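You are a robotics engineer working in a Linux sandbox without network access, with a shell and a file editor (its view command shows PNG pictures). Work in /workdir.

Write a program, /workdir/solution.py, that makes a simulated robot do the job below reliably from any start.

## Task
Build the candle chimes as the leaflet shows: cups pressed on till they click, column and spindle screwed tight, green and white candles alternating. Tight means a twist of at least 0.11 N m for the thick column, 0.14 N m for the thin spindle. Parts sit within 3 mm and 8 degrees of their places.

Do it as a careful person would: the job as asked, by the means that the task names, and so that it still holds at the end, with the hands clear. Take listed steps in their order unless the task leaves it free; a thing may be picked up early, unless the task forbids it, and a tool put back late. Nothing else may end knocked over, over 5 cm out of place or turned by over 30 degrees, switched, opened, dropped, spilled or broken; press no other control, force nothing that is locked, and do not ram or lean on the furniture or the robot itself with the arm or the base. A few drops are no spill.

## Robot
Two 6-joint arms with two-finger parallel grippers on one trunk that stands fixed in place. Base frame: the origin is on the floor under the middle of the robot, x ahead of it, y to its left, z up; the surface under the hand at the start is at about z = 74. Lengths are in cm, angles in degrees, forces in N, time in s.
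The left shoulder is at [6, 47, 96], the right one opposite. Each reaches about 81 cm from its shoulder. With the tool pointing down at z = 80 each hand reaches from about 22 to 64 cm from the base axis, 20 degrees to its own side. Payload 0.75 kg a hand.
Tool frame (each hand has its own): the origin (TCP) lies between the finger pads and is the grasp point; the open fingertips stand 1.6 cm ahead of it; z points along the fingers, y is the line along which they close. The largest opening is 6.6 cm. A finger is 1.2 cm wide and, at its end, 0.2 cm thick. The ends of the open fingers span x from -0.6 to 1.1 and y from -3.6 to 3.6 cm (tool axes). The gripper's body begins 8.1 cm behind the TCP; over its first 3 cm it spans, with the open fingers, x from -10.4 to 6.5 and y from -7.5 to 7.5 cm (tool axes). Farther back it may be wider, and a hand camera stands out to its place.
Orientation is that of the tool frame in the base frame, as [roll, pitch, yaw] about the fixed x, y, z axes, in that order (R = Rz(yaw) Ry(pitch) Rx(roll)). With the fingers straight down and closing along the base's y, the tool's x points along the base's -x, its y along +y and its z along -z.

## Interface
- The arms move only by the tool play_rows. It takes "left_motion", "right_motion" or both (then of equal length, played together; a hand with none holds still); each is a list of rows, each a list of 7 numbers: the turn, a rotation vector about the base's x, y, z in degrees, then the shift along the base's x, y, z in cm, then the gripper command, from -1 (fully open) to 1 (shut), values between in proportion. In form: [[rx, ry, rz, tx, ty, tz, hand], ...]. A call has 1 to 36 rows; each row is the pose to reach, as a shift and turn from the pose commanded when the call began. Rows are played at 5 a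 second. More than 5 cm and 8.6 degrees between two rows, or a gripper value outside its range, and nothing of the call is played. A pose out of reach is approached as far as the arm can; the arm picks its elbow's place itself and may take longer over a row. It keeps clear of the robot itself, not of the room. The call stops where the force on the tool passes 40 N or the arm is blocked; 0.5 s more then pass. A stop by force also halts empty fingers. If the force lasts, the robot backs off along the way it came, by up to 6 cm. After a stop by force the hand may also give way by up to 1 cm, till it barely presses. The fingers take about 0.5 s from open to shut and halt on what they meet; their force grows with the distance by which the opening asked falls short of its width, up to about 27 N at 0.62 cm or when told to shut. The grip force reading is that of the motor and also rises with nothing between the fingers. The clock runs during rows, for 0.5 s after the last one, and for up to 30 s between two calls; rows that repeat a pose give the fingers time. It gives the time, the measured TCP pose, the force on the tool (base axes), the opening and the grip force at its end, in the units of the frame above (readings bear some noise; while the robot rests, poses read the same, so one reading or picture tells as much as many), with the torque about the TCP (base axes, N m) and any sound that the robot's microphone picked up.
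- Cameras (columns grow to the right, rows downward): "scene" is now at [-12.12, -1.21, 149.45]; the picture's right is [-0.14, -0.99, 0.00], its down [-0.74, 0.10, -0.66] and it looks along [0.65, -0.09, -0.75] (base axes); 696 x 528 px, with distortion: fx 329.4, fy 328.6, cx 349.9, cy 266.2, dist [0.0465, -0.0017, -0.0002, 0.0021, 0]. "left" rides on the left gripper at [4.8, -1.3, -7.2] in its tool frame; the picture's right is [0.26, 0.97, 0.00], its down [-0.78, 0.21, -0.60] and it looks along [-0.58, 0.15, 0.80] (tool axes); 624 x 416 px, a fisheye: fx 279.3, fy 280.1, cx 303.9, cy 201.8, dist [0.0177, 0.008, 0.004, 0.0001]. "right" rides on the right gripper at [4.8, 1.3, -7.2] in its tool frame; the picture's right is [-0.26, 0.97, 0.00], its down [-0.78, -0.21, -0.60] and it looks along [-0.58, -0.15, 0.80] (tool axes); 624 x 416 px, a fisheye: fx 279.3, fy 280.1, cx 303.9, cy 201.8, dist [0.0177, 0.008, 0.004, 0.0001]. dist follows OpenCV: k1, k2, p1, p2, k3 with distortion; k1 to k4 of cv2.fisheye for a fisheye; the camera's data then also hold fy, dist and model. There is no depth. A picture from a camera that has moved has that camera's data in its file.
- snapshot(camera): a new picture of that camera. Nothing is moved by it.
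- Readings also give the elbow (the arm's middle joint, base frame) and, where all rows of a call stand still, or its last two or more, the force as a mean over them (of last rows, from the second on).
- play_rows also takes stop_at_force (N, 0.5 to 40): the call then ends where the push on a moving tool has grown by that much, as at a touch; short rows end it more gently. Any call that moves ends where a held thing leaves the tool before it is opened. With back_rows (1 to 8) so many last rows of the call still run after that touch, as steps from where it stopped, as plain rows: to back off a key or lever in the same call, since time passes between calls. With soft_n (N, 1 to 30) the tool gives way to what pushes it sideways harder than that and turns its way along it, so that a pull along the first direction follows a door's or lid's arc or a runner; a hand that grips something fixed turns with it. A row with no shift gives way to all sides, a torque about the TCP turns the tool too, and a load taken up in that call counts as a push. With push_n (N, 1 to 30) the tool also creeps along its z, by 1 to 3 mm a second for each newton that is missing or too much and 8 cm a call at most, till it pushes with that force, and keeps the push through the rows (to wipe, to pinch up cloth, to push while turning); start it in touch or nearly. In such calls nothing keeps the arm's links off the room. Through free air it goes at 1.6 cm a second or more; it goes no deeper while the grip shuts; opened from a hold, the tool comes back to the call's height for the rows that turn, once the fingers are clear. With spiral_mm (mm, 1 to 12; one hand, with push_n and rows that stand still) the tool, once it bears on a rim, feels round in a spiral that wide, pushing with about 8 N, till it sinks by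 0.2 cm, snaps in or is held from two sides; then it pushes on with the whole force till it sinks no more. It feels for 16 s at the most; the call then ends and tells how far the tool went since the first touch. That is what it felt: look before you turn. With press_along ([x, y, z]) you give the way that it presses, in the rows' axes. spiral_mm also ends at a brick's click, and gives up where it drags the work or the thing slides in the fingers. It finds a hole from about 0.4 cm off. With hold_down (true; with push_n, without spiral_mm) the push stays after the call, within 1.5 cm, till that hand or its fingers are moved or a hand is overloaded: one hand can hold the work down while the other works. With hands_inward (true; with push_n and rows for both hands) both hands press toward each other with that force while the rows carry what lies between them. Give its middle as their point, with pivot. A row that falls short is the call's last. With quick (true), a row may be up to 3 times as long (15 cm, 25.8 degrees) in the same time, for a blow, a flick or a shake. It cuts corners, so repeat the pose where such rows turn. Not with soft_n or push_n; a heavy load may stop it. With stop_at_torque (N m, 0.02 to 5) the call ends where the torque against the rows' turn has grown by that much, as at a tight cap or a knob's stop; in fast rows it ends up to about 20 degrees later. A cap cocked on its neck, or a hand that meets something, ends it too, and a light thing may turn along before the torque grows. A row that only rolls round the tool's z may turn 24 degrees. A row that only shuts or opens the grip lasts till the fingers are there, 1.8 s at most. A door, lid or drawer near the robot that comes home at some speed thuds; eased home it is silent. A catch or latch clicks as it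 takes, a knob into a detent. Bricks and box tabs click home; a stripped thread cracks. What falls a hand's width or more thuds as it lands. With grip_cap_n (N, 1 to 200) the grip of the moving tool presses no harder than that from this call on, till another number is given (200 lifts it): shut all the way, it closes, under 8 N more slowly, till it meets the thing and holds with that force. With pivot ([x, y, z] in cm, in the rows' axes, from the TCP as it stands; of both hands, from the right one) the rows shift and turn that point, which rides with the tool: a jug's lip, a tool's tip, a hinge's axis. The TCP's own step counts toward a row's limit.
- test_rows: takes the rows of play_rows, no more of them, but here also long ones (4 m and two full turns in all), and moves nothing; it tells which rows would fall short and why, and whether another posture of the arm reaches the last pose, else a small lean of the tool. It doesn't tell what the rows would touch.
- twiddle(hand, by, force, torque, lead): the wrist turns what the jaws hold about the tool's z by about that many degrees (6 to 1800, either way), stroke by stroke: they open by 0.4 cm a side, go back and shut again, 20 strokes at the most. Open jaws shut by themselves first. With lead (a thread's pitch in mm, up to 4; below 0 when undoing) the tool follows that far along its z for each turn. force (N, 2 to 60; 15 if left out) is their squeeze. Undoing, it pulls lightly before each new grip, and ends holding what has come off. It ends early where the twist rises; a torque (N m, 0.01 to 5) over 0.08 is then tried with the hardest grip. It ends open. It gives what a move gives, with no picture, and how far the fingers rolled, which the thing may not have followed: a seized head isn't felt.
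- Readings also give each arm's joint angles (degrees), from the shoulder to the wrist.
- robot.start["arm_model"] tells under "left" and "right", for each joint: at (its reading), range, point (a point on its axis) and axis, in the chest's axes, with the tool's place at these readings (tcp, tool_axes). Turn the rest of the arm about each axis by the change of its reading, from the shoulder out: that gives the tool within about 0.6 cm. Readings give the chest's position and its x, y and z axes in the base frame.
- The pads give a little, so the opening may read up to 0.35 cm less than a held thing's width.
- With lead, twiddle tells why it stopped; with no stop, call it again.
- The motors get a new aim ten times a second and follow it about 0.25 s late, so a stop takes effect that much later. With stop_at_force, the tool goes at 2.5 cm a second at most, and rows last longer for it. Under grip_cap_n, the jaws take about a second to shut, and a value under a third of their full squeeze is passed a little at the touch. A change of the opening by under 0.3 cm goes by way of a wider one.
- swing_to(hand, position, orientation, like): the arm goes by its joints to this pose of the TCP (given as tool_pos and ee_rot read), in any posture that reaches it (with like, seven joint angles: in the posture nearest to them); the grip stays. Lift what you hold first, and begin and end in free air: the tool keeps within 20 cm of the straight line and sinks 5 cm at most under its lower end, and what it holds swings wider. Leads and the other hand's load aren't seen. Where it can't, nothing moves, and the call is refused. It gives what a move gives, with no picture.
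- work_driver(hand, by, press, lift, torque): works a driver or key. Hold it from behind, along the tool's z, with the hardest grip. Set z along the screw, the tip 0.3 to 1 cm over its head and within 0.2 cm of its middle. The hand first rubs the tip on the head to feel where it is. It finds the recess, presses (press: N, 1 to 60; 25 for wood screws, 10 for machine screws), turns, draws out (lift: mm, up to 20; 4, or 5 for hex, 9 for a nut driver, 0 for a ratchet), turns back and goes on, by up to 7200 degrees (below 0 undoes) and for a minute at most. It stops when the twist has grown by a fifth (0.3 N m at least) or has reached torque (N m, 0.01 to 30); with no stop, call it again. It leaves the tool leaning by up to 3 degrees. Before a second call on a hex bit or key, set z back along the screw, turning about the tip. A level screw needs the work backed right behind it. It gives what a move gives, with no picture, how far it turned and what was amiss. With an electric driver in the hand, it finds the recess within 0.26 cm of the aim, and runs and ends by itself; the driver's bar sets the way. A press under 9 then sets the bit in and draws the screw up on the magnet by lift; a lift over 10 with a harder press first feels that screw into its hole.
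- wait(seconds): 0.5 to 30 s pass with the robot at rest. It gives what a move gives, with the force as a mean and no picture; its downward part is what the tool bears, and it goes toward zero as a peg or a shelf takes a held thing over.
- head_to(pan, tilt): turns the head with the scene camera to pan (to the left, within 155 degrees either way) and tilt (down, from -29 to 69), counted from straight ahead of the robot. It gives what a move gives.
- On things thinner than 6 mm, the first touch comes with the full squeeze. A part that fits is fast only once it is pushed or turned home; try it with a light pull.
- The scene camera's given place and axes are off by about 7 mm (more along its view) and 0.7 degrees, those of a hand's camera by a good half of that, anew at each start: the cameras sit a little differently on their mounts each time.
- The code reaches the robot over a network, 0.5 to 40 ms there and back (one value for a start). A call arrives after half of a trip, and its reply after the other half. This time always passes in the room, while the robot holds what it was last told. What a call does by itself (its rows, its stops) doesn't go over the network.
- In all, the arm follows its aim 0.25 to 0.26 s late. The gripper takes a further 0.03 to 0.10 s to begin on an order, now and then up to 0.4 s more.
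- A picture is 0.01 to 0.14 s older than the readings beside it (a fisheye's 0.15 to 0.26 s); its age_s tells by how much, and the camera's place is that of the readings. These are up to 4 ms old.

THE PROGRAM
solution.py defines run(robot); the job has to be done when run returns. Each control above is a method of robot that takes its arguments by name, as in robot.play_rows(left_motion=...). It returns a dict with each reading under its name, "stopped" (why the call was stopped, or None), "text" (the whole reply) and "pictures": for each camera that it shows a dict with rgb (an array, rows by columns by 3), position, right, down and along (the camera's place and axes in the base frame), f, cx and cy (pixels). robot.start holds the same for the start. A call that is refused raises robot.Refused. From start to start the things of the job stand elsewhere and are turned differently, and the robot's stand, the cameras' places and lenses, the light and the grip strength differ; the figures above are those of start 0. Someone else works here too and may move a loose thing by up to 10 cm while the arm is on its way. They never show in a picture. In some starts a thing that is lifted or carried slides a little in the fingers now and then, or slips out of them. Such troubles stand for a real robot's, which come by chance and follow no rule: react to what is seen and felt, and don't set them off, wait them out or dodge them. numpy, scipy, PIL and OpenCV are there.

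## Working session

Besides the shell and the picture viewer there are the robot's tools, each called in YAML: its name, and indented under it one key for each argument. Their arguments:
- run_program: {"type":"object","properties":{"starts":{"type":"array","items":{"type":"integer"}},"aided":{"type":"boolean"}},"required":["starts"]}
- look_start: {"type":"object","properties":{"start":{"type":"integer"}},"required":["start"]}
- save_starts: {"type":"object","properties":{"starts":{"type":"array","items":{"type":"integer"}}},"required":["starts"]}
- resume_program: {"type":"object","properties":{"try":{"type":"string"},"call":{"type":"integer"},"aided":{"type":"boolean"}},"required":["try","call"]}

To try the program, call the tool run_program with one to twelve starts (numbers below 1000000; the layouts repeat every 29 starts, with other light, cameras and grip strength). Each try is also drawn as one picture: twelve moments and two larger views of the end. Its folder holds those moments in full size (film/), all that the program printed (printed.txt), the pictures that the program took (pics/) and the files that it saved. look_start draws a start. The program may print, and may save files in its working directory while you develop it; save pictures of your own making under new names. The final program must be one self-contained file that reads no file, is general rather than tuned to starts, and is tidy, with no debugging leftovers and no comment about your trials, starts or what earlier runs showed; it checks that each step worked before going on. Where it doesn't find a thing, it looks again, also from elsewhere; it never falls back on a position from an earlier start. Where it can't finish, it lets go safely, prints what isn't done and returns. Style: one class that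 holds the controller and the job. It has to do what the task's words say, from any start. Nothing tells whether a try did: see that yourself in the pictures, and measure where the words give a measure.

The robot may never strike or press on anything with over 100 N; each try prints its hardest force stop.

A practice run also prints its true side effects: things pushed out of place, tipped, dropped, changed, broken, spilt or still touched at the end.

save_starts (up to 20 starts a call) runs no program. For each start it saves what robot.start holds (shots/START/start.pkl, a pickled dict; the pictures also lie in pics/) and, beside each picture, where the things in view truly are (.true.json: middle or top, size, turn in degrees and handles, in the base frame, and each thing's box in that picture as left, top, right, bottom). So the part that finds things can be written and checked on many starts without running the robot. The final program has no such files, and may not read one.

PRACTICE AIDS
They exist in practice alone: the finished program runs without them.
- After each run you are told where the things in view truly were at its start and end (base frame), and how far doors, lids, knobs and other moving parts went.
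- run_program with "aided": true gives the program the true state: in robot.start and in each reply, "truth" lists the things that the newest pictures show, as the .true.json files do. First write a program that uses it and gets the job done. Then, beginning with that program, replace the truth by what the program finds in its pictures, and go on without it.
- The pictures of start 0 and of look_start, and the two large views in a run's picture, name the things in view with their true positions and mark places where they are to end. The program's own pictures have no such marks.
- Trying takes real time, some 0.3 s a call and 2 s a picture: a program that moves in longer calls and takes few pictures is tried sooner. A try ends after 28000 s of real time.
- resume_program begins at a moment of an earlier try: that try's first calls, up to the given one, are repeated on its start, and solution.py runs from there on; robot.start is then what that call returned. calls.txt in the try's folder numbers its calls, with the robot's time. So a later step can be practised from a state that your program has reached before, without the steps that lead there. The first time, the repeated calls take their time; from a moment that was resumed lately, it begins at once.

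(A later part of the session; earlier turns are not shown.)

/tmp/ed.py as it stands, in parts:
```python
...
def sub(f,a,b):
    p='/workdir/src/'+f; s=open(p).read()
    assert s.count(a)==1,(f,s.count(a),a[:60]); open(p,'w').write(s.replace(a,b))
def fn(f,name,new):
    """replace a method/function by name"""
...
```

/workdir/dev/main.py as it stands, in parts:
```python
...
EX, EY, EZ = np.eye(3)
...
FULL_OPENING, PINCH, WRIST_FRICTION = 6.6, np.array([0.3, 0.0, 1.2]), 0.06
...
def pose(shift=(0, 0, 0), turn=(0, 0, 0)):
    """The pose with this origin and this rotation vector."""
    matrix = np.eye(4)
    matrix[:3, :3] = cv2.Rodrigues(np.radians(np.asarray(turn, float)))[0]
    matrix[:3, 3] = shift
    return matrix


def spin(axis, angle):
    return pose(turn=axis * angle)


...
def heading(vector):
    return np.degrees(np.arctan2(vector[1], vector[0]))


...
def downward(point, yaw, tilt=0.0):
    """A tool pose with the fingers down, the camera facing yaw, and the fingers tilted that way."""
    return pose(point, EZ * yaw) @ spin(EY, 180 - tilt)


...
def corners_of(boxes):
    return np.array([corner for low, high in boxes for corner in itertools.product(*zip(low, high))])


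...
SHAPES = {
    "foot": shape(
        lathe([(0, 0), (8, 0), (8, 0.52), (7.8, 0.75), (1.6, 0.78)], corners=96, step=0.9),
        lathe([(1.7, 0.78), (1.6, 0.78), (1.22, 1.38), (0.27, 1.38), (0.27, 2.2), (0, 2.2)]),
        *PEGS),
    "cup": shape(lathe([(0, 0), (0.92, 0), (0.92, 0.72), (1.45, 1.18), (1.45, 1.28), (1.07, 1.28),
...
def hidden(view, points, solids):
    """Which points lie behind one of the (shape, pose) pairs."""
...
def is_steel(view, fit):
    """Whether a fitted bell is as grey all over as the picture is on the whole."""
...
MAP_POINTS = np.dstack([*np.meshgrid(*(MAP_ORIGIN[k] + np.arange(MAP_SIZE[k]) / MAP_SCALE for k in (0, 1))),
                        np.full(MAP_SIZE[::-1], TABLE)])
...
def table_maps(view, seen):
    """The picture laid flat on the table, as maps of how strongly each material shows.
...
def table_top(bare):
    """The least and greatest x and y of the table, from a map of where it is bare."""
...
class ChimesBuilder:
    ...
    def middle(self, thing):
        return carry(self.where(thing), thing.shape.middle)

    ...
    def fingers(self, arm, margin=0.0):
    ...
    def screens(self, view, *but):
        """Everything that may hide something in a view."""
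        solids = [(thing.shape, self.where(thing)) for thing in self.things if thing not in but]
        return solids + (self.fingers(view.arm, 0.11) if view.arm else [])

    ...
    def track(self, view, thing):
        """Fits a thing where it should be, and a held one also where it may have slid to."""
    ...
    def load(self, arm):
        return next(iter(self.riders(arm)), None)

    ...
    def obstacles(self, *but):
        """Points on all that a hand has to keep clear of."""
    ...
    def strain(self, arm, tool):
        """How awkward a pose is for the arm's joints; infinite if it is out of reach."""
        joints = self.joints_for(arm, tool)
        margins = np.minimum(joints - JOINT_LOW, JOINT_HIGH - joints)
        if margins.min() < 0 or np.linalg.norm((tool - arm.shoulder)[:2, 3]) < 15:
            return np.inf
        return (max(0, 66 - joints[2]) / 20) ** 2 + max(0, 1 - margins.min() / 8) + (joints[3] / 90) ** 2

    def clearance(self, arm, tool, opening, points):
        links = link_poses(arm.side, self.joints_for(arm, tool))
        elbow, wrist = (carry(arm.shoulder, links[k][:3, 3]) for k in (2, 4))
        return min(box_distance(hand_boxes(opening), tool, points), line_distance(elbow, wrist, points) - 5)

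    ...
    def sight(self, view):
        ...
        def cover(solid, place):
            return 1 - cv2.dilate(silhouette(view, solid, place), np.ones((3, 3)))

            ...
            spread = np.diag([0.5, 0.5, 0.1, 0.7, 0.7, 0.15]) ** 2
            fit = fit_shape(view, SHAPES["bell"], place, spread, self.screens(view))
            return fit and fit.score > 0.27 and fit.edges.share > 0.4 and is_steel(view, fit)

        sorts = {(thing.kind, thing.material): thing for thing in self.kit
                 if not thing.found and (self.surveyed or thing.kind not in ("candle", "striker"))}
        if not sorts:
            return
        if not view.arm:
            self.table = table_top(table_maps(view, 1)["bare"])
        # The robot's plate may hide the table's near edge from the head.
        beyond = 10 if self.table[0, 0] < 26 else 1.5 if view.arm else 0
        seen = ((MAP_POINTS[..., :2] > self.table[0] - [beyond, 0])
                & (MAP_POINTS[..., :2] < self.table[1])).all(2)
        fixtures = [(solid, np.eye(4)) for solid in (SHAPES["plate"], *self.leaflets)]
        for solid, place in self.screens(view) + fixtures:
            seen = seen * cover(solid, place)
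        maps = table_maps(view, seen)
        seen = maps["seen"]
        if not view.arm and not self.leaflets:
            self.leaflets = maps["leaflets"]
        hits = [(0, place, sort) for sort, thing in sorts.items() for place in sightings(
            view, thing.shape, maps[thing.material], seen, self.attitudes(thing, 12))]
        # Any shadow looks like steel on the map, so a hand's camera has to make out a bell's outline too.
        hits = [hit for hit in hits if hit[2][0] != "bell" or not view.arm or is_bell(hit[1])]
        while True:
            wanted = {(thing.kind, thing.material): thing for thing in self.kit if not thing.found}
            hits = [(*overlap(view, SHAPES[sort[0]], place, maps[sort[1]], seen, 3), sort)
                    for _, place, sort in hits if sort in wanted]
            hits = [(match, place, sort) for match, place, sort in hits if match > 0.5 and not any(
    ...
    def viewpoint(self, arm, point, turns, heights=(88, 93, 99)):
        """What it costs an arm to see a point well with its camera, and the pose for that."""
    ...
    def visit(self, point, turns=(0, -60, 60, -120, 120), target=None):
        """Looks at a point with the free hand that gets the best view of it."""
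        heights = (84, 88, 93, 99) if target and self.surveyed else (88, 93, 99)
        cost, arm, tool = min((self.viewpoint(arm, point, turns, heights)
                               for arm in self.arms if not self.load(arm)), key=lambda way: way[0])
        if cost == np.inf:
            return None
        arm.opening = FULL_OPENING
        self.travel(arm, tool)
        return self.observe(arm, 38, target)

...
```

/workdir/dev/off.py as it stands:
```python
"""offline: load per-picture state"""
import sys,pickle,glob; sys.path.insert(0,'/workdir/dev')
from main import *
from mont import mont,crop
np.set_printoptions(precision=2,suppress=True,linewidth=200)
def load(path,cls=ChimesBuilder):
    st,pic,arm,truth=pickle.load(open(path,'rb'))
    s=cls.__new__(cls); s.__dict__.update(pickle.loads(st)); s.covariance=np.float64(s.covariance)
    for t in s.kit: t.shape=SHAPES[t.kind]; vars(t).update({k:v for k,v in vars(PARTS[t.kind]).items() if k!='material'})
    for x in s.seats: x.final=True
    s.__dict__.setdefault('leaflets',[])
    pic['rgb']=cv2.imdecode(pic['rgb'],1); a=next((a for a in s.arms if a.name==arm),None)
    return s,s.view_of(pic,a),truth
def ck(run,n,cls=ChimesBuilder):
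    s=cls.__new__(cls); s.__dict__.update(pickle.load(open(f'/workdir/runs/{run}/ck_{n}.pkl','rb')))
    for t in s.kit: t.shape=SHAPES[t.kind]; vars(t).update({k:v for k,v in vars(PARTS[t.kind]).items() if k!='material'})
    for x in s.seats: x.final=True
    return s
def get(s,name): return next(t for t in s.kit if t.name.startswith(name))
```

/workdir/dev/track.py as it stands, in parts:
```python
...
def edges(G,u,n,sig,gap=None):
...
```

View /workdir/m.png

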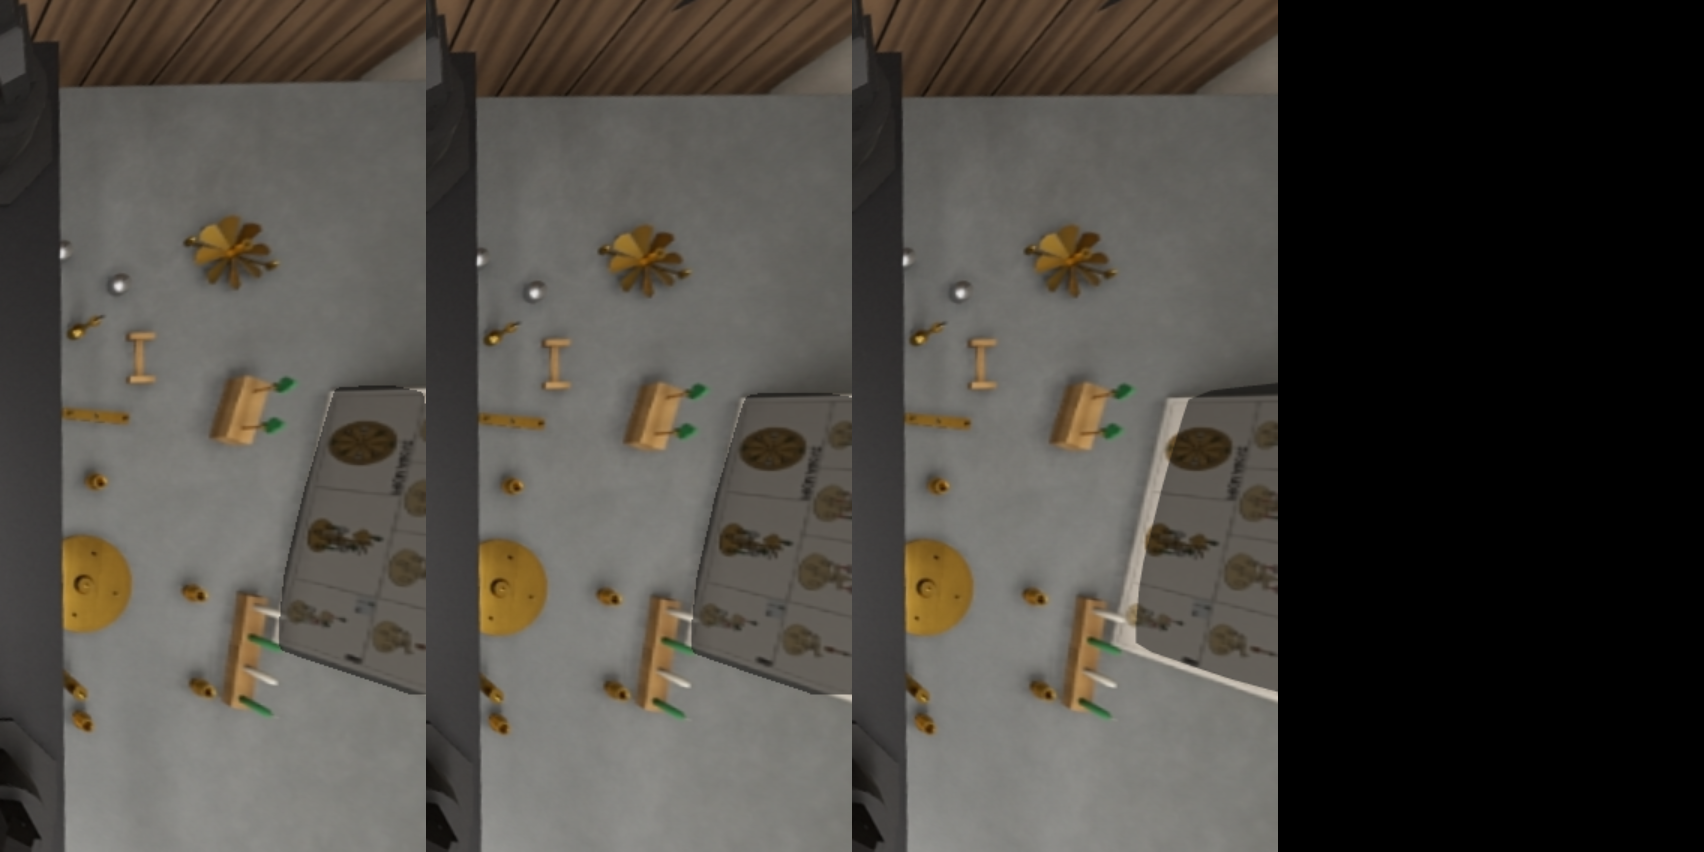

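```bash
cd /workdir; grep -n "visit(\|viewpoint(\|screens(" src/*.py; cat src/f_job.py
```

```text
src/b_filter.py:184:    def screens(self, view, *but):
src/b_filter.py:195:        return solid, self.screens(view, thing, *riders)
src/e_find.py:24:            fit = fit_shape(view, SHAPES["bell"], place, spread, self.screens(view))
src/e_find.py:38:        for solid, place in self.screens(view) + fixtures:
src/e_find.py:75:        others, unexplained = self.screens(view), np.ones(view.rgb.shape, np.float32)
src/e_find.py:77:            edges = outline(view, item.shape, self.where(item), self.screens(view, item))
src/e_find.py:197:    def viewpoint(self, arm, point, turns, heights=(88, 93, 99)):
src/e_find.py:209:    def visit(self, point, turns=(0, -60, 60, -120, 120), target=None):
src/e_find.py:212:        cost, arm, tool = min((self.viewpoint(arm, point, turns, heights)
src/e_find.py:224:            yield self.visit(self.middle(thing))
src/e_find.py:229:            if view := self.visit(self.middle(self.foot), (turn,), self.foot):
src/e_find.py:234:                yield self.visit(np.array([x, y, TABLE]), turns)
src/e_find.py:256:                        self.visit(self.middle(thing), turns, thing)
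src/e_find.py:283:                cost, _, tool = self.viewpoint(arm, self.middle(self.foot), turns)
src/f_job.py:189:            self.visit(self.middle(seat.parent))

    # ---- Handling parts ----

    @staticmethod
    def new_seat(kind, parent, shift, turns=None, material=None):
        """A place for a part, with a penalty for each turn about it.

        It is on the table, in a holder or, if it is final, on another part.
        """
        seat = SimpleNamespace(kind=kind, parent=parent, local=pose(shift), material=material,
                               turns=turns or dict.fromkeys(ALL_ROUND, 0), entry=0, tilt=55,
                               final=bool(parent) and not parent.holds)
        if seat.final:
            seat.entry, seat.tilt = PARTS[kind].entry, PARTS[kind].tilt
        elif parent:
            seat.entry = parent.shape.bounds[1, 2] - shift[2]
        seat.threaded = seat.final and PARTS[kind].torque > 0
        return seat

    def occupant(self, seat):
        return next((thing for thing in self.kit if thing.seat is seat), None)

    def offset(self, thing, seat):
        """A thing's pose in the axes of a seat."""
        return inverse(self.where(seat)) @ self.where(thing)

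    def headroom(self, thing, tool):
        """How far a tool has to rise for its fingertips to be above a thing."""
        return self.cloud(thing)[:, 2].max() + 0.2 - fingertips(tool, 3)[:, 2].min()

    @staticmethod
    def is_fast(thing):
        return bool(thing.seat) and thing.kind in ("cup", "column", "bar", "spindle")

    def unsettle(self, thing, amount):
        """A thing may have moved by about so many cm, in the ways that are open to it."""
        yaw = 10 * (thing.period > 0)
        if thing.parent in self.arms:
            ways = [10, 20, yaw, 0.8, 0.5, 0.8]
        elif self.is_fast(thing):
            ways = [0, 0, yaw, 0, 0, 0]
        elif thing.seat:
            ways = [5, 5, 3 * yaw, 0.2, 0.2, 0.3]
        elif lean(self.where(thing)) > 4 or thing.parent:
            ways = [6, 6, 10, 1, 1, 0.3]
        else:
            ways = [0, 0, yaw, 1, 1, 0]
        self.loosen(thing, np.multiply(ways, amount))

    def jolt(self, amount):
        """The foot may have slid by about so many cm, and what can turn on it may have turned."""
        self.loosen(self.foot, [0, 0, 18 * amount, amount, amount, 0])
        for thing in self.kit:
            if thing.seat and thing.period and not (thing.kind == "bar" and self.riders(thing)):
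                play = 0.5 if self.is_fast(thing) else 2
                self.loosen(thing, [play, play, 4, 0, 0, 0])
                thing.turned = True

    def confirm(self, arm, *things):
        """Looks, and makes sure that these things are where they should be, or close by."""
        view = self.observe(arm)
        for thing in things:
            for item in reversed(list(self.lineage(thing))):
                if thing in view.seen or item in view.seen:
                    continue
                fit, hinted = self.look_around(view, item), item.parent is arm or item.seat
                item.sure = (not fit or fit.good or fit.edges.share < 0.25 or self.is_fast(item)
                             or bool(hinted) and fit.score > 0.27)
                if not item.sure:
                    if not hinted:
                        self.lose(item)
                    raise RuntimeError(f"{item.name} is not where it was")

    def look_around(self, view, thing):
        """Fits a thing that may have moved; its pose is changed only on clear evidence."""
        before = self.covariance.copy(), thing.local
        self.unsettle(thing, 0.7)
        if thing.parent in self.arms or thing.period:
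            self.examine(view, thing)
        solid, others = self.with_riders(view, thing)
        fit = self.match(view, thing, solid, self.where(thing), others)
        if fit and fit.good and (fit.edges.share > 0.3 or fit.score > 0.52):
            return self.learn(view, fit)
        self.covariance, thing.local = before
        return fit

    def take(self, arm, thing, grasp):
        """Shuts the fingers on a thing."""
        def goal(lift):
            return raised(self.where(thing) @ grasp.pose, lift)

        def look(amount):
            self.unsettle(thing, amount)
            thing.turned = thing.turned or self.is_lying(thing)
            self.confirm(arm, thing)
            if np.linalg.norm(twist_between(planned, goal(0)) / [8, 8, 8, 1, 1, 1]) > 1.4:
                raise RuntimeError(f"{thing.name} has shifted")

        planned = goal(0)
        headroom = self.headroom(thing, planned)
        arm.opening = grasp.width + 1.6
        self.travel(arm, goal(headroom + 2.5))
        look(0.15)
        if np.linalg.norm(twist_between(self.where(arm), goal(0))[3:5]) > 0.3:
            self.settle(arm, goal(headroom + 1), 0.3)
        self.line(arm, goal(0.8), 1.5, rest=1)
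        look(0.03)
        low = fingertips(planned, grasp.width)[:, 2].min() < TABLE + 0.4
        arm.opening = grasp.width + (1.1 if low else 1.6)
        self.settle(arm, goal(0), 0.1 if thing.torque else 0.13, pace=0.4, upright=0.9 if low else 0.5)
        if low and self.reading[arm.name + "_force"][2] > 11:
            self.rise(arm, 0.1)
        self.shut(arm, thing, grasp)
        self.attach(thing, arm, self.where(thing), np.zeros(6))
        self.unsettle(thing, 0.15)

    def shut(self, arm, thing, grasp):
        if abs(self.grip(arm, 0) - grasp.width) > min(0.5, 0.6 * grasp.width):
            self.grip(arm, grasp.width + 1.6)
            self.unsettle(thing, 0.7)
            thing.sure = False
            raise RuntimeError(f"the fingers have missed {thing.name}")

    def pick(self, arm, thing, grasp):
        """Takes a thing, draws it out of its holder and measures how it sits in the fingers."""
        depth = thing.parent.shape.bounds[1, 2] if thing.parent else max(1, thing.entry - 0.7)
        self.take(arm, thing, grasp)
        self.rise(arm, depth + 1.5, 0.8)
        self.confirm(arm, thing)

    def let_go(self, arm, thing, parent, place):
        """Takes most of the push off a thing and opens the fingers as far as there is room."""
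        width, tool = self.opening(arm), self.where(arm)
        points = off_axis(place, self.obstacles(thing))
        points = points[points[:, 2] > fingertips(tool, width)[:, 2].min() + 0.1]
        self.attach(thing, parent, place, np.zeros(6))
        if thing.tight:
            # The grip is eased first, so that the wrist cannot undo the thread as it unwinds.
            arm.opening = width + 0.45
            self.play(arm, [arm.aim])
        self.play(arm, [0.4 * arm.aim + 0.6 * self.holding_aim(arm)])
        self.grip(arm, width + (1.6 if self.clearance(arm, tool, width + 1.6, points) > 0.6 else 0.9))

    def misfit(self, arm, thing, seat, amount):
        """Looks how far a held thing is beside and above a seat; both may have moved a little."""
        self.unsettle(thing, amount)
        for item in self.lineage(seat.parent):
            self.unsettle(item, amount / 3)
        self.confirm(arm, thing, seat.parent)
        local = self.offset(thing, seat)
        at_mouth = carry(local, EZ * max(0, seat.entry - local[2, 3]))
        return np.linalg.norm(at_mouth[:2]), local[2, 3]

    def lower(self, arm, thing, seat):
        """Brings a held thing down onto a seat; False if this grip does not allow that."""
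        def goal(lift):
            return self.where(seat) @ pose(trial + EZ * lift, EZ * turn) @ inverse(thing.local)

        def look(amount):
            self.misfit(arm, thing, seat, amount)
            if np.linalg.norm(twist_between(planned, goal(0)) / [7, 7, 20, 3, 3, 3]) > 1:
                raise RuntimeError(f"{thing.name} or its seat has shifted")

        grasp = SimpleNamespace(pose=inverse(thing.local), width=self.opening(arm))
        effort, turn = self.best_turn(arm, grasp, seat, self.obstacles(thing), {})
        if effort == np.inf or lean(thing.local) < 175 - seat.tilt or not self.is_firm(thing, grasp, seat):
            return False
        # After two misses it is tried a little beside the seat's middle, each time on another side.
        trial = spin(EZ, 137 * thing.misses)[:3, 0] * 0.14 * (thing.misses > 1)
        if seat.threaded:
            turn += arm.side * self.joints_for(arm, goal(0))[5] + 155
        planned = goal(0)
        self.travel(arm, goal(seat.entry + 2))
        look(0.15)
        if seat.parent is None:
            self.line(arm, goal(-0.15), 0.4, free=False)
            return True
        self.settle(arm, goal(seat.entry + 0.7), 0.2, 3)
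        look(0.03)
        self.settle(arm, goal(seat.entry + 0.5), 0.1, 4)
        if self.press(arm, thing, seat, goal):
            return True
        thing.misses += 1
        self.rise(arm, seat.entry + 1 - self.offset(thing, seat)[2, 3], 0.6)
        self.jolt(0.1)
        self.misfit(arm, thing, seat, 0.15)
        if thing.misses % 3 == 2:
            self.jolt(0.5)
            self.visit(self.middle(seat.parent))
        raise RuntimeError(f"{thing.name} has not gone onto its seat")

    def press(self, arm, thing, seat, goal):
        """Pushes a held thing home in stages, each only if it has entered; tells if it got there."""
        clicks = self.clicks
        stages = [seat.entry - depth for depth in (0.9, 1.8) if seat.entry > 1.3 * depth]
        stages += [-thing.push - more for more in (0, 0.5, 0.9)]
        for count, stage in enumerate(stages):
            self.line(arm, goal(stage), 0.5 if seat.entry - stage > 4 else 0.3, free=False)
            if thing.kind == "cup" and self.clicks > clicks:
                return True
            aside, above = self.misfit(arm, thing, seat, 0.08)
            if seat.threaded:
                return aside < 0.17 and above < seat.entry + 0.1
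            # The wheel gives way under a striker that stands on its rim.
            entered = 0.3 if thing.kind != "striker" else 1.1 if count else 0.4
            if aside > 0.4 or above > seat.entry - entered or lean(self.offset(thing, seat)) > 8:
                return False
            if thing.kind != "cup" and above < (0.45 if stage == stages[-1] else 0.25) and stage <= 0:
                return True
        return False

    def screw(self, arm, thing, seat):
        """Runs a part down its thread, stroke by stroke, and then twists it tight."""
        grasp, snug = next(self.grasps(thing, (0,))), False
        height = self.offset(thing, seat)[2, 3]
        for _ in range(16):
            self.attach(thing, seat.parent, raised(self.where(seat), height), np.zeros(6))
            thing.seat = seat
            if snug:
                twist = self.tighten(arm)
                thing.tight, snug = twist > thing.torque, twist > 0.05
            else:
                snug = not all(self.roll(arm, angle, stop_at_torque=0.09) and self.twist(arm) < 0.08
                               for angle in (0, 163) if angle > arm.side * arm.aim[5])
            if self.opening(arm) < 1:
                self.jolt(1)
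                self.foot.sure = thing.tight = False
                raise RuntimeError(f"{thing.name} has left the fingers")
            if thing.tight:
                return
            self.let_go(arm, thing, seat.parent, raised(self.where(thing), -min(0.09, height)))
            arm.opening = 4.6
            self.roll(arm, -163)
            self.loosen(thing, [0.5, 0.5, 0, 0.02, 0.02, 0.06])
            self.jolt(0.3)
            self.confirm(arm, self.foot, thing)
            height, yaw = self.offset(thing, seat)[2, 3], heading(-self.where(arm)[:2, 0])
            point = self.where(thing)[:3, 3] + EZ * grasp.pose[2, 3]
            self.settle(arm, downward(point, yaw) @ pose(-EX * (0.27 if snug else 0.13)), 0.1, 4)
            self.shut(arm, thing, grasp)
        raise LookupError(f"{thing.name} does not come tight")

    def twist(self, arm):
        """The clockwise torque that the hand puts on a thing, with the wrist's friction taken off."""
        return -self.read_pose(arm)[:3, 2] @ self.reading[arm.name + "_ft_torque"] - WRIST_FRICTION

    def tighten(self, arm):
        """Twists on in small steps and gives the greatest twist felt.

        A stop on torque would not do here: the wrist springs back from it and undoes the thread.
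        """
        greatest = 0
        for _ in range(12):
            self.roll(arm, arm.side * arm.aim[5] + 7)
            greatest = max(greatest, self.twist(arm))
            if greatest > TIGHT or self.opening(arm) < 1.85:
                break
        return greatest

    def leave(self, arm, thing, seat):
        """Lets go of a thing on its seat, draws back and looks at it."""
        local, clicks = self.offset(thing, seat), self.clicks
        shift = local[:3, 3] * (0 if seat.parent else [1, 1, 0])
        place = self.where(seat) @ pose(shift, EZ * heading(local[:2, 0]) * (thing.period > 0))
        self.let_go(arm, thing, seat.parent, place)
        if seat.parent:
            thing.seat = seat if seat.final else None
            self.loosen(thing, np.multiply([1.5, 1.5, 0, 0.06, 0.06, 0.15], 1 - 0.6 * self.is_fast(thing)))
            self.jolt(0.25 if thing.torque else 0.05)
        else:
            self.tie(thing, self.dependence(arm, place[:3, 3]) * np.c_[[0, 0, thing.period > 0, 1, 1, 0]])
            self.unsettle(thing, 0.2)
        self.rise(arm, self.headroom(thing, self.where(arm)) + 1.5, 1.2)
        if thing.kind == "cup" and self.clicks < clicks:
            self.unseat(thing)
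        self.confirm(arm, thing)

    def unseat(self, thing):
        self.attach(thing, None, self.where(thing), [2, 2, 2, 0.1, 0.1, 0.1])
        thing.seat = None

    def sits_well(self, thing):
        local, middle = self.offset(thing, thing.seat), EZ * thing.shape.middle[2]
        return np.linalg.norm(carry(local, middle) - middle) < 0.3 and lean(local) < 8

    def put_down(self, arm, *seats):
        """Leaves what a hand holds on a free part of the table, standing if that can be done."""
        thing = self.load(arm)
        for seat in (*seats, *(seat for _, seat in self.resting_seats(thing, [arm], arm))):
            if thing.sure and self.lower(arm, thing, seat):
                self.leave(arm, thing, seat)
                return
        tool = self.laying_pose(arm, thing)
        self.travel(arm, raised(tool, 5))
        self.line(arm, tool, 0.5, free=False, stop_at_force=18)
        self.let_go(arm, thing, None, self.where(thing))
        self.lose(thing)
        self.line(arm, raised(self.where(arm) @ pose(-2 * EZ), 0.3), 0.7, rest=1)
        self.rise(arm, thing.shape.radius + 2.5)

    def shift(self, thing, picks, next_arm):
        """Moves a thing to a free part of the table, upright if it can; tells if there was a way."""
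        arms = [arm for arm in self.arms if any(way[1] is arm and way[0] < picks[0][0] + 1 for way in picks)]
        ways = [(*self.best_way(thing, picks, seat), penalty, [seat])
                for penalty, seat in self.resting_seats(thing, arms, next_arm)]
        if self.is_lying(thing):
            ways.append((*min(picks, key=lambda way: way[0] + way[2].tilt / 6), 12, []))
        effort, arm, grasp, _, seats = min(ways, key=lambda way: way[0] + way[3], default=[np.inf] * 5)
        if effort == np.inf:
            return next_arm is not picks[0][1] and self.shift(thing, picks, picks[0][1])
        self.pick(arm, thing, grasp)
        self.put_down(arm, *seats)
        return True

    # ---- The steps of the leaflet ----

    def take_stock(self, seat=None):
        """Frees the hands of all but a part for this seat, and makes sure of everything in doubt."""
        for arm in self.arms:
            thing = self.load(arm)
            if thing and not (thing.sure and seat and self.suits(thing, seat)):
                self.put_down(arm)
        self.find_all()

    @staticmethod
    def suits(thing, seat):
        return thing.kind == seat.kind and seat.material in (None, thing.material) and not thing.seat

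    def place_foot(self):
        """One move toward having the foot where both arms can work on it; True once it is there."""
        foot = self.foot
        self.take_stock()
        self.work_place = self.choose_work_place()
        way = self.work_place - self.where(foot)[:3, 3]
        if np.linalg.norm(way) > 1.5 and foot.relays < 3:
            screwing = min(self.arms, key=lambda arm: self.span(arm, self.work_place))
            for thing in self.in_the_way(self.work_place):
                picks = self.picks(thing)
                if picks and self.shift(thing, picks, screwing if thing.torque else picks[0][1]):
                    return False
            points = self.obstacles(foot, *self.riders(foot))
            places = [pose(way * share) @ self.where(foot) for share in np.linspace(0.2, 1, 5)]
            options = [(sum(self.effort(arm, place @ grasp.pose, 2, 3, points) for place in places) / 3
                        + effort, arm, grasp) for effort, arm, grasp in self.picks(foot)]
            effort, arm, grasp = min(options, key=lambda option: option[0], default=[np.inf] * 3)
            if effort < np.inf:
                self.slide(arm, grasp, way)
                return False
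        self.work_place = None
        return True

    def slide(self, arm, grasp, way):
        """Draws the foot over the table by its stud."""
        foot = self.foot
        self.take(arm, foot, grasp)
        self.line(arm, pose(way + 0.8 * unit(way) - 0.2 * EZ) @ self.where(arm), 0.8, free=False)
        foot.relays += 1
        self.let_go(arm, foot, None, resting(foot.shape, self.middle(foot), heading(self.where(foot)[:2, 0])))
        self.unsettle(foot, 0.5)
        foot.sure = False
        self.rise(arm, 7)
        self.observe(arm)

    def prepare(self, seat):
        """Chooses a part, arm and grasp for a seat; None if it first had to move something."""
        self.take_stock()
        spot = self.where(seat)[:3, 3]
        things = sorted((thing for thing in self.things if self.suits(thing, seat)),
                        key=lambda thing: (-thing.relays, np.linalg.norm(self.middle(thing) - spot)))
        for thing in things:
            picks = self.picks(thing)
            effort, arm, grasp = self.best_way(thing, picks, seat)
            awkward = picks and effort > picks[0][0] + 3
            if awkward and thing.relays < 7 and self.relay(thing, picks, seat, effort):
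                thing.relays += 1
                return None
            if effort < np.inf:
                return arm, thing, grasp
        self.make_room(things)
        return None

    def relay(self, thing, picks, seat, effort):
        """Moves a part to where it can be gripped better, if that beats the direct way's effort."""
        if thing.kind == "striker":
            return self.is_lying(thing) and self.shift(thing, picks, picks[0][1])
        any_pick = [(grasp.penalty, arm, grasp) for grasp in self.grasps(thing) for arm in self.arms]
        least, next_arm, _ = self.best_way(thing, any_pick, seat)
        detour = 3 + 5 * thing.relays + 4 * (thing.kind == "candle")
        worth_it = self.is_lying(thing) or effort > picks[0][0] + least + detour
        return worth_it and least < np.inf and self.shift(thing, picks, next_arm)

    def make_room(self, things):
        """No hand can bring one of these parts: looks at them anew, or moves a neighbour away."""
        things[0].misses += 1
        if things[0].misses % 3 == 1:
            self.lose(things[0])
            return
        neighbours = [(np.linalg.norm(self.middle(item) - self.middle(thing)), item) for thing in things
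                      for item in self.things if item.entry and not item.parent and item not in things]
        for distance, item in sorted(neighbours, key=lambda pair: pair[0]):
            if distance < 14 and item.relays < 2 and (picks := self.picks(item)):
                item.relays += 1
                if self.shift(item, picks, picks[0][1]):
                    return
        raise LookupError(f"no hand can bring {things[0].name} to its seat")

    def fill(self, seat):
        """One move toward having a part on a seat."""
        self.take_stock(seat)
        arm = next((arm for arm in self.arms if self.load(arm)), None)
        thing = self.occupant(seat)
        if thing:
            effort, arm, grasp = self.best_way(thing, self.picks(thing), seat)
            if effort == np.inf:
                raise LookupError(f"no hand can get at {thing.name}")
            self.take(arm, thing, grasp)
        else:
            if not arm:
                if not (plan := self.prepare(seat)):
                    return
                self.pick(*plan)
                arm = plan[0]
            thing = self.load(arm)
            if not (self.suits(thing, seat) and self.lower(arm, thing, seat)):
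                self.put_down(arm)
                return
        if seat.threaded:
            self.screw(arm, thing, seat)
        self.leave(arm, thing, seat)

    def is_done(self, seat):
        thing = self.occupant(seat)
        return thing and (thing.tight or not seat.threaded)

    def fill_seats(self):
        """One move toward having a part on each seat so far; True once they all sit well."""
        for seat in self.seats:
            thing = self.occupant(seat)
            loose = thing and not (self.is_fast(thing) or self.riders(thing))
            if loose and thing.sure and not self.sits_well(thing):
                self.unseat(thing)
            if not self.is_done(seat):
                self.fill(seat)
                return False
        certain = all(self.occupant(seat).sure for seat in self.seats)
        self.take_stock()
        return certain

    def square_bar(self, bar, spindle):
        """Pushes the clamped bar round with two open fingers till it lies between the cups.

        It is only ever pushed clockwise, which cannot undo a thread.
        """
        def surplus():
            return (heading(self.offset(bar, bar.seat)[:2, 0]) + 7) % 90 - 7

        self.take_stock()
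        if surplus() < 6 or bar.relays > 5:
            return True
        bar.relays += 1
        arm = min(self.arms, key=lambda arm: self.span(arm, self.middle(bar)) + 2 * (arm.parked > 0))
        tool = min((downward(self.where(bar)[:3, 3], heading(self.where(bar)[:2, 0]) + turn)
                    @ pose((-0.3, 0, -1.6)) for turn in (-30, 150)),
                   key=lambda tool: abs(arm.side * self.joints_for(arm, tool)[5] + 65))
        arm.opening = 5.4
        self.travel(arm, raised(tool, 11))
        self.settle(arm, raised(tool, 2), 0.25, pace=1.5)
        self.settle(arm, tool, 0.1, pace=0.5)
        self.grip(arm, arm.opening)
        slack = 24
        for _ in range(4):
            self.roll(arm, arm.side * arm.aim[5] + surplus() + slack, stop_at_torque=0.45)
            self.jolt(0.2)
            self.foot.turned = True
            self.confirm(arm, self.foot, bar)
            slack = 0
            if surplus() < 3.5:
                break
        self.roll(arm, arm.side * arm.aim[5] - 20)
        self.rise(arm, self.headroom(spindle, self.where(arm)) + 1.5)
        self.jolt(0.05)
        self.confirm(arm, self.foot, bar)
        return False

    def persist(self, step, *arguments):
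        """Repeats a step until it is done, drawing back after each mishap."""
        for _ in range(16):
            try:
                if step(*arguments):
                    return
            except (RuntimeError, self.robot.Refused) as mishap:
                print(f"Trying again: {mishap}.")
                self.draw_back()
        raise LookupError("too many mishaps")

    def draw_back(self):
        """Opens and raises a hand that is at work and carries nothing."""
        for arm in self.arms:
            if not arm.parked and not self.load(arm):
                self.grip(arm, arm.opening or self.opening(arm) + 1.6)
                self.rise(arm, 3)

    def mount(self, kind, parent, shift, turns=None, material=None):
        seat = self.new_seat(kind, parent, shift, turns, material)
        self.seats.append(seat)
        self.persist(self.fill_seats)
        return self.occupant(seat)

    def build(self):
        foot = self.foot
        crosswise = {turn: 3.5 * abs(np.cos(np.radians(turn))) ** 0.3 for turn in ALL_ROUND}
        self.persist(self.survey)
        self.persist(self.place_foot)
        pegs = [carry(spin(EZ, angle), [PEG_RADIUS, 0, 0.8]) for angle in range(45, 360, 90)]
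        side = min(self.arms, key=lambda arm: arm.parked).side
        cups = [self.mount("cup", foot, peg)
                for peg in sorted(pegs, key=lambda peg: side * carry(self.where(foot), peg)[1])]
        # Once the column stands, the foot cannot be drawn by its stud, nor can a hand reach across it.
        self.persist(self.place_foot)
        self.persist(self.prepare, self.new_seat("spindle", foot, EZ * 8.2))
        column = self.mount("column", foot, EZ * 1.4)
        # The bar is to lie between the cups, in the direction that leaves most room for the candles.
        # It is laid on a little short of that, since the spindle draws it along as it comes tight.
        toward = heading(carry(inverse(self.where(column)), self.arms[0].shoulder[:3, 3]))
        bar = self.mount("bar", column, EZ * 6.2, {
            turn + BAR_LEAD: 3 * np.sin(np.radians(turn - toward)) ** 2 for turn in range(0, 360, 90)})
        spindle = self.mount("spindle", column, EZ * 6.8)
        self.persist(self.square_bar, bar, spindle)
        for x in (-PIN_RADIUS, PIN_RADIUS):
            self.mount("bell", bar, (x, 0, 0.6))
        for cup in cups:
            angle = heading(carry(inverse(self.where(bar)), self.middle(cup)))
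            self.mount("candle", cup, EZ * 1.3, material="green" if angle % 180 < 90 else "white")
        wheel = self.mount("wheel", spindle, EZ * 6.4, {
            turn + heading(bar.local[:2, 0]): penalty for turn, penalty in crosswise.items()})
        for x in (-EYELET_RADIUS, EYELET_RADIUS):
            self.mount("striker", wheel, (x, 0, -5.3), crosswise)
        for thing in self.kit:
            thing.sure = thing.sure and (not thing.seat or self.is_fast(thing))
        self.persist(self.fill_seats)

    def clear_hands(self):
        self.draw_back()
        for arm in sorted(self.arms, key=lambda arm: arm.parked):
            if self.load(arm):
                self.put_down(arm)
            self.park(arm)
        return True

    def work(self):
        """Does the whole job; where it cannot, it leaves things safe and says what is missing."""
        for phase in (self.build, lambda: self.persist(self.clear_hands)):
            try:
                phase()
            except (LookupError, self.robot.Refused) as trouble:
                print(f"Cannot go on: {trouble}.")
        undone = [thing.name for thing in self.kit
                  if thing.entry and not (thing.seat and self.is_done(thing.seat))]
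        print(f"Not done: {', '.join(undone)}." if undone else "The chimes are built.")


def run(robot):
    ChimesBuilder(robot).work()
```

```bash
cd /workdir; export OMP_NUM_THREADS=1; cat > /tmp/e.py <<'E'
import sys; sys.path.insert(0,'/workdir/dev')
from ed import *
sub('e_find.py','''        if not view.arm:
            self.table = table_top(table_maps(view, 1)["bare"])
        # The robot's plate may hide the table's near edge from the head.
        beyond = 10 if self.table[0, 0] < 26 else 1.5 if view.arm else 0
        seen = ((MAP_POINTS[..., :2] > self.table[0] - [beyond, 0])
                & (MAP_POINTS[..., :2] < self.table[1])).all(2)
        fixtures = [(solid, np.eye(4)) for solid in (SHAPES["plate"], *self.leaflets)]
        for solid, place in self.screens(view) + fixtures:
            seen = seen * cover(solid, place)
        maps = table_maps(view, seen)
        seen = maps["seen"]
        if not view.arm and not self.leaflets:
            self.leaflets = maps["leaflets"]
''','''        seen = 1
        if not view.arm:
            maps = table_maps(view, seen)
            seen, self.table, self.leaflets = maps["seen"], table_top(maps["bare"]), maps["leaflets"]
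        # The robot's plate may hide the table's near edge from the head.
        corner = self.table[0] - [10 if self.table[0, 0] < 26 else 1.5 if view.arm else 0, 0]
        seen = seen * ((MAP_POINTS[..., :2] > corner) & (MAP_POINTS[..., :2] < self.table[1])).all(2)
        for solid, place in self.screens(view) + [(leaflet, np.eye(4)) for leaflet in self.leaflets]:
            seen = seen * cover(solid, place)
        maps = table_maps(view, seen)
        seen = maps["seen"]
''')
sub('b_filter.py','''        return solids + (self.fingers(view.arm, 0.11) if view.arm else [])''','''        return solids + [(SHAPES["plate"], np.eye(4))] + (self.fingers(view.arm, 0.11) if view.arm else [])''')
fn('e_find.py','viewpoint','''    def viewpoint(self, arm, point, turns, target):
        """What it costs an arm to see a point well with its camera, and the pose for that."""
        heights = (84, 88, 93, 99) if target and self.surveyed else (88, 93, 99)
        eye, points, options = SimpleNamespace(arm=None), self.obstacles(), []
        screens, around = self.screens(eye, target), point + corners_of([np.outer([-1, 1], [1.5, 1.5, 1])])
        for back, height, turn in itertools.product((6, 12, 20, 30), heights, turns):
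            yaw = heading(point - arm.shoulder[:3, 3]) + turn
            tool = downward((*(point - back * spin(EZ, yaw)[:3, 0])[:2], height), yaw, 15 * (back > 10))
            if self.clearance(arm, tool, FULL_OPENING, points) > 2.5 and tool[0, 3] < 56 and tool[1, 3] > -54:
                eye.pose = tool @ arm.mount
                distance = np.linalg.norm(eye.pose[:3, 3] - point)
                cost = self.strain(arm, tool) + distance / 8 + (distance > 28) + abs(turn) / 200
                cost += 3 * hidden(eye, around, screens).mean() + 0.3 * (arm.parked > 0)
                options.append((cost, arm, tool))
        return min(options, key=lambda option: option[0], default=(np.inf, arm, None))
''')
sub('e_find.py','''        heights = (84, 88, 93, 99) if target and self.surveyed else (88, 93, 99)
        cost, arm, tool = min((self.viewpoint(arm, point, turns, heights)''','''        cost, arm, tool = min((self.viewpoint(arm, point, turns, target)''')
sub('e_find.py','self.viewpoint(arm, self.middle(self.foot), turns)','self.viewpoint(arm, self.middle(self.foot), turns, self.foot)')
E
python3 /tmp/e.py; sh dev/build.sh; awk 'length>110' dev/main.py; cat > /tmp/t.py <<'E'
import sys,time; sys.path.insert(0,'/workdir/dev')
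from off import *
for n in (42,44):
    s,view,truth=load(f'/workdir/runs/051_start110/ov/{n:04d}.pkl')
    b=get(s,'bell 1'); print(view.pose[:3,3])
    t=time.time()
    for turns in ((0, -60, 60, -120, 120), (-35, 35, -95, 95)):
      for a in s.arms:
        c,_,tool=s.viewpoint(a,s.middle(b),turns,b); print(a.name,c,tool is not None and (tool@a.mount)[:3,3])
    print(time.time()-t)
    f=s.track(view,b); print(f.score,f.edges.share,is_steel(view,f))
E
python3 /tmp/t.py; python3 dev/mock.py 23 | tail -3
```

```text
[ 12.82 -28.91  95.37]
left 7.096849328537398 [15.77 -8.53 93.73]
right 3.1331688104540114 [ 22.48 -45.16  95.22]
left 8.30368219196824 [35.73 -0.34 93.73]
right 3.024005066222356 [ 17.85 -44.26  95.22]
0.8304154872894287
0.38180466770652877 0.7142857142857143 True
[ 11.86 -33.3   95.45]
left 6.722768433086019 [14.04  1.19 98.73]
right 3.13322583314186 [ 22.71 -45.22  95.22]
left 8.356962137052761 [35.96 -0.34 93.73]
right 3.0356334531550746 [ 18.1  -44.26  95.22]
0.4268815517425537
0.624263616119133 0.6588235294117647 True
Cannot go on: no hand can bring candle 3 to its seat.
Not done: candle 1, candle 2, candle 3, candle 4, wheel 1, striker 1, striker 2.
23 37s sim 493 calls 345 {'park': 42, 'cross': 153, 'line': 57, 'settle': 47, 'grip': 43, 'rise': 43, 'x': 17, 'roll': 87} cupL0 fooL0 cupL0 cupL0 cupL0 cupL10 colL0 barR0 spiR0 belR10 belR20
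```

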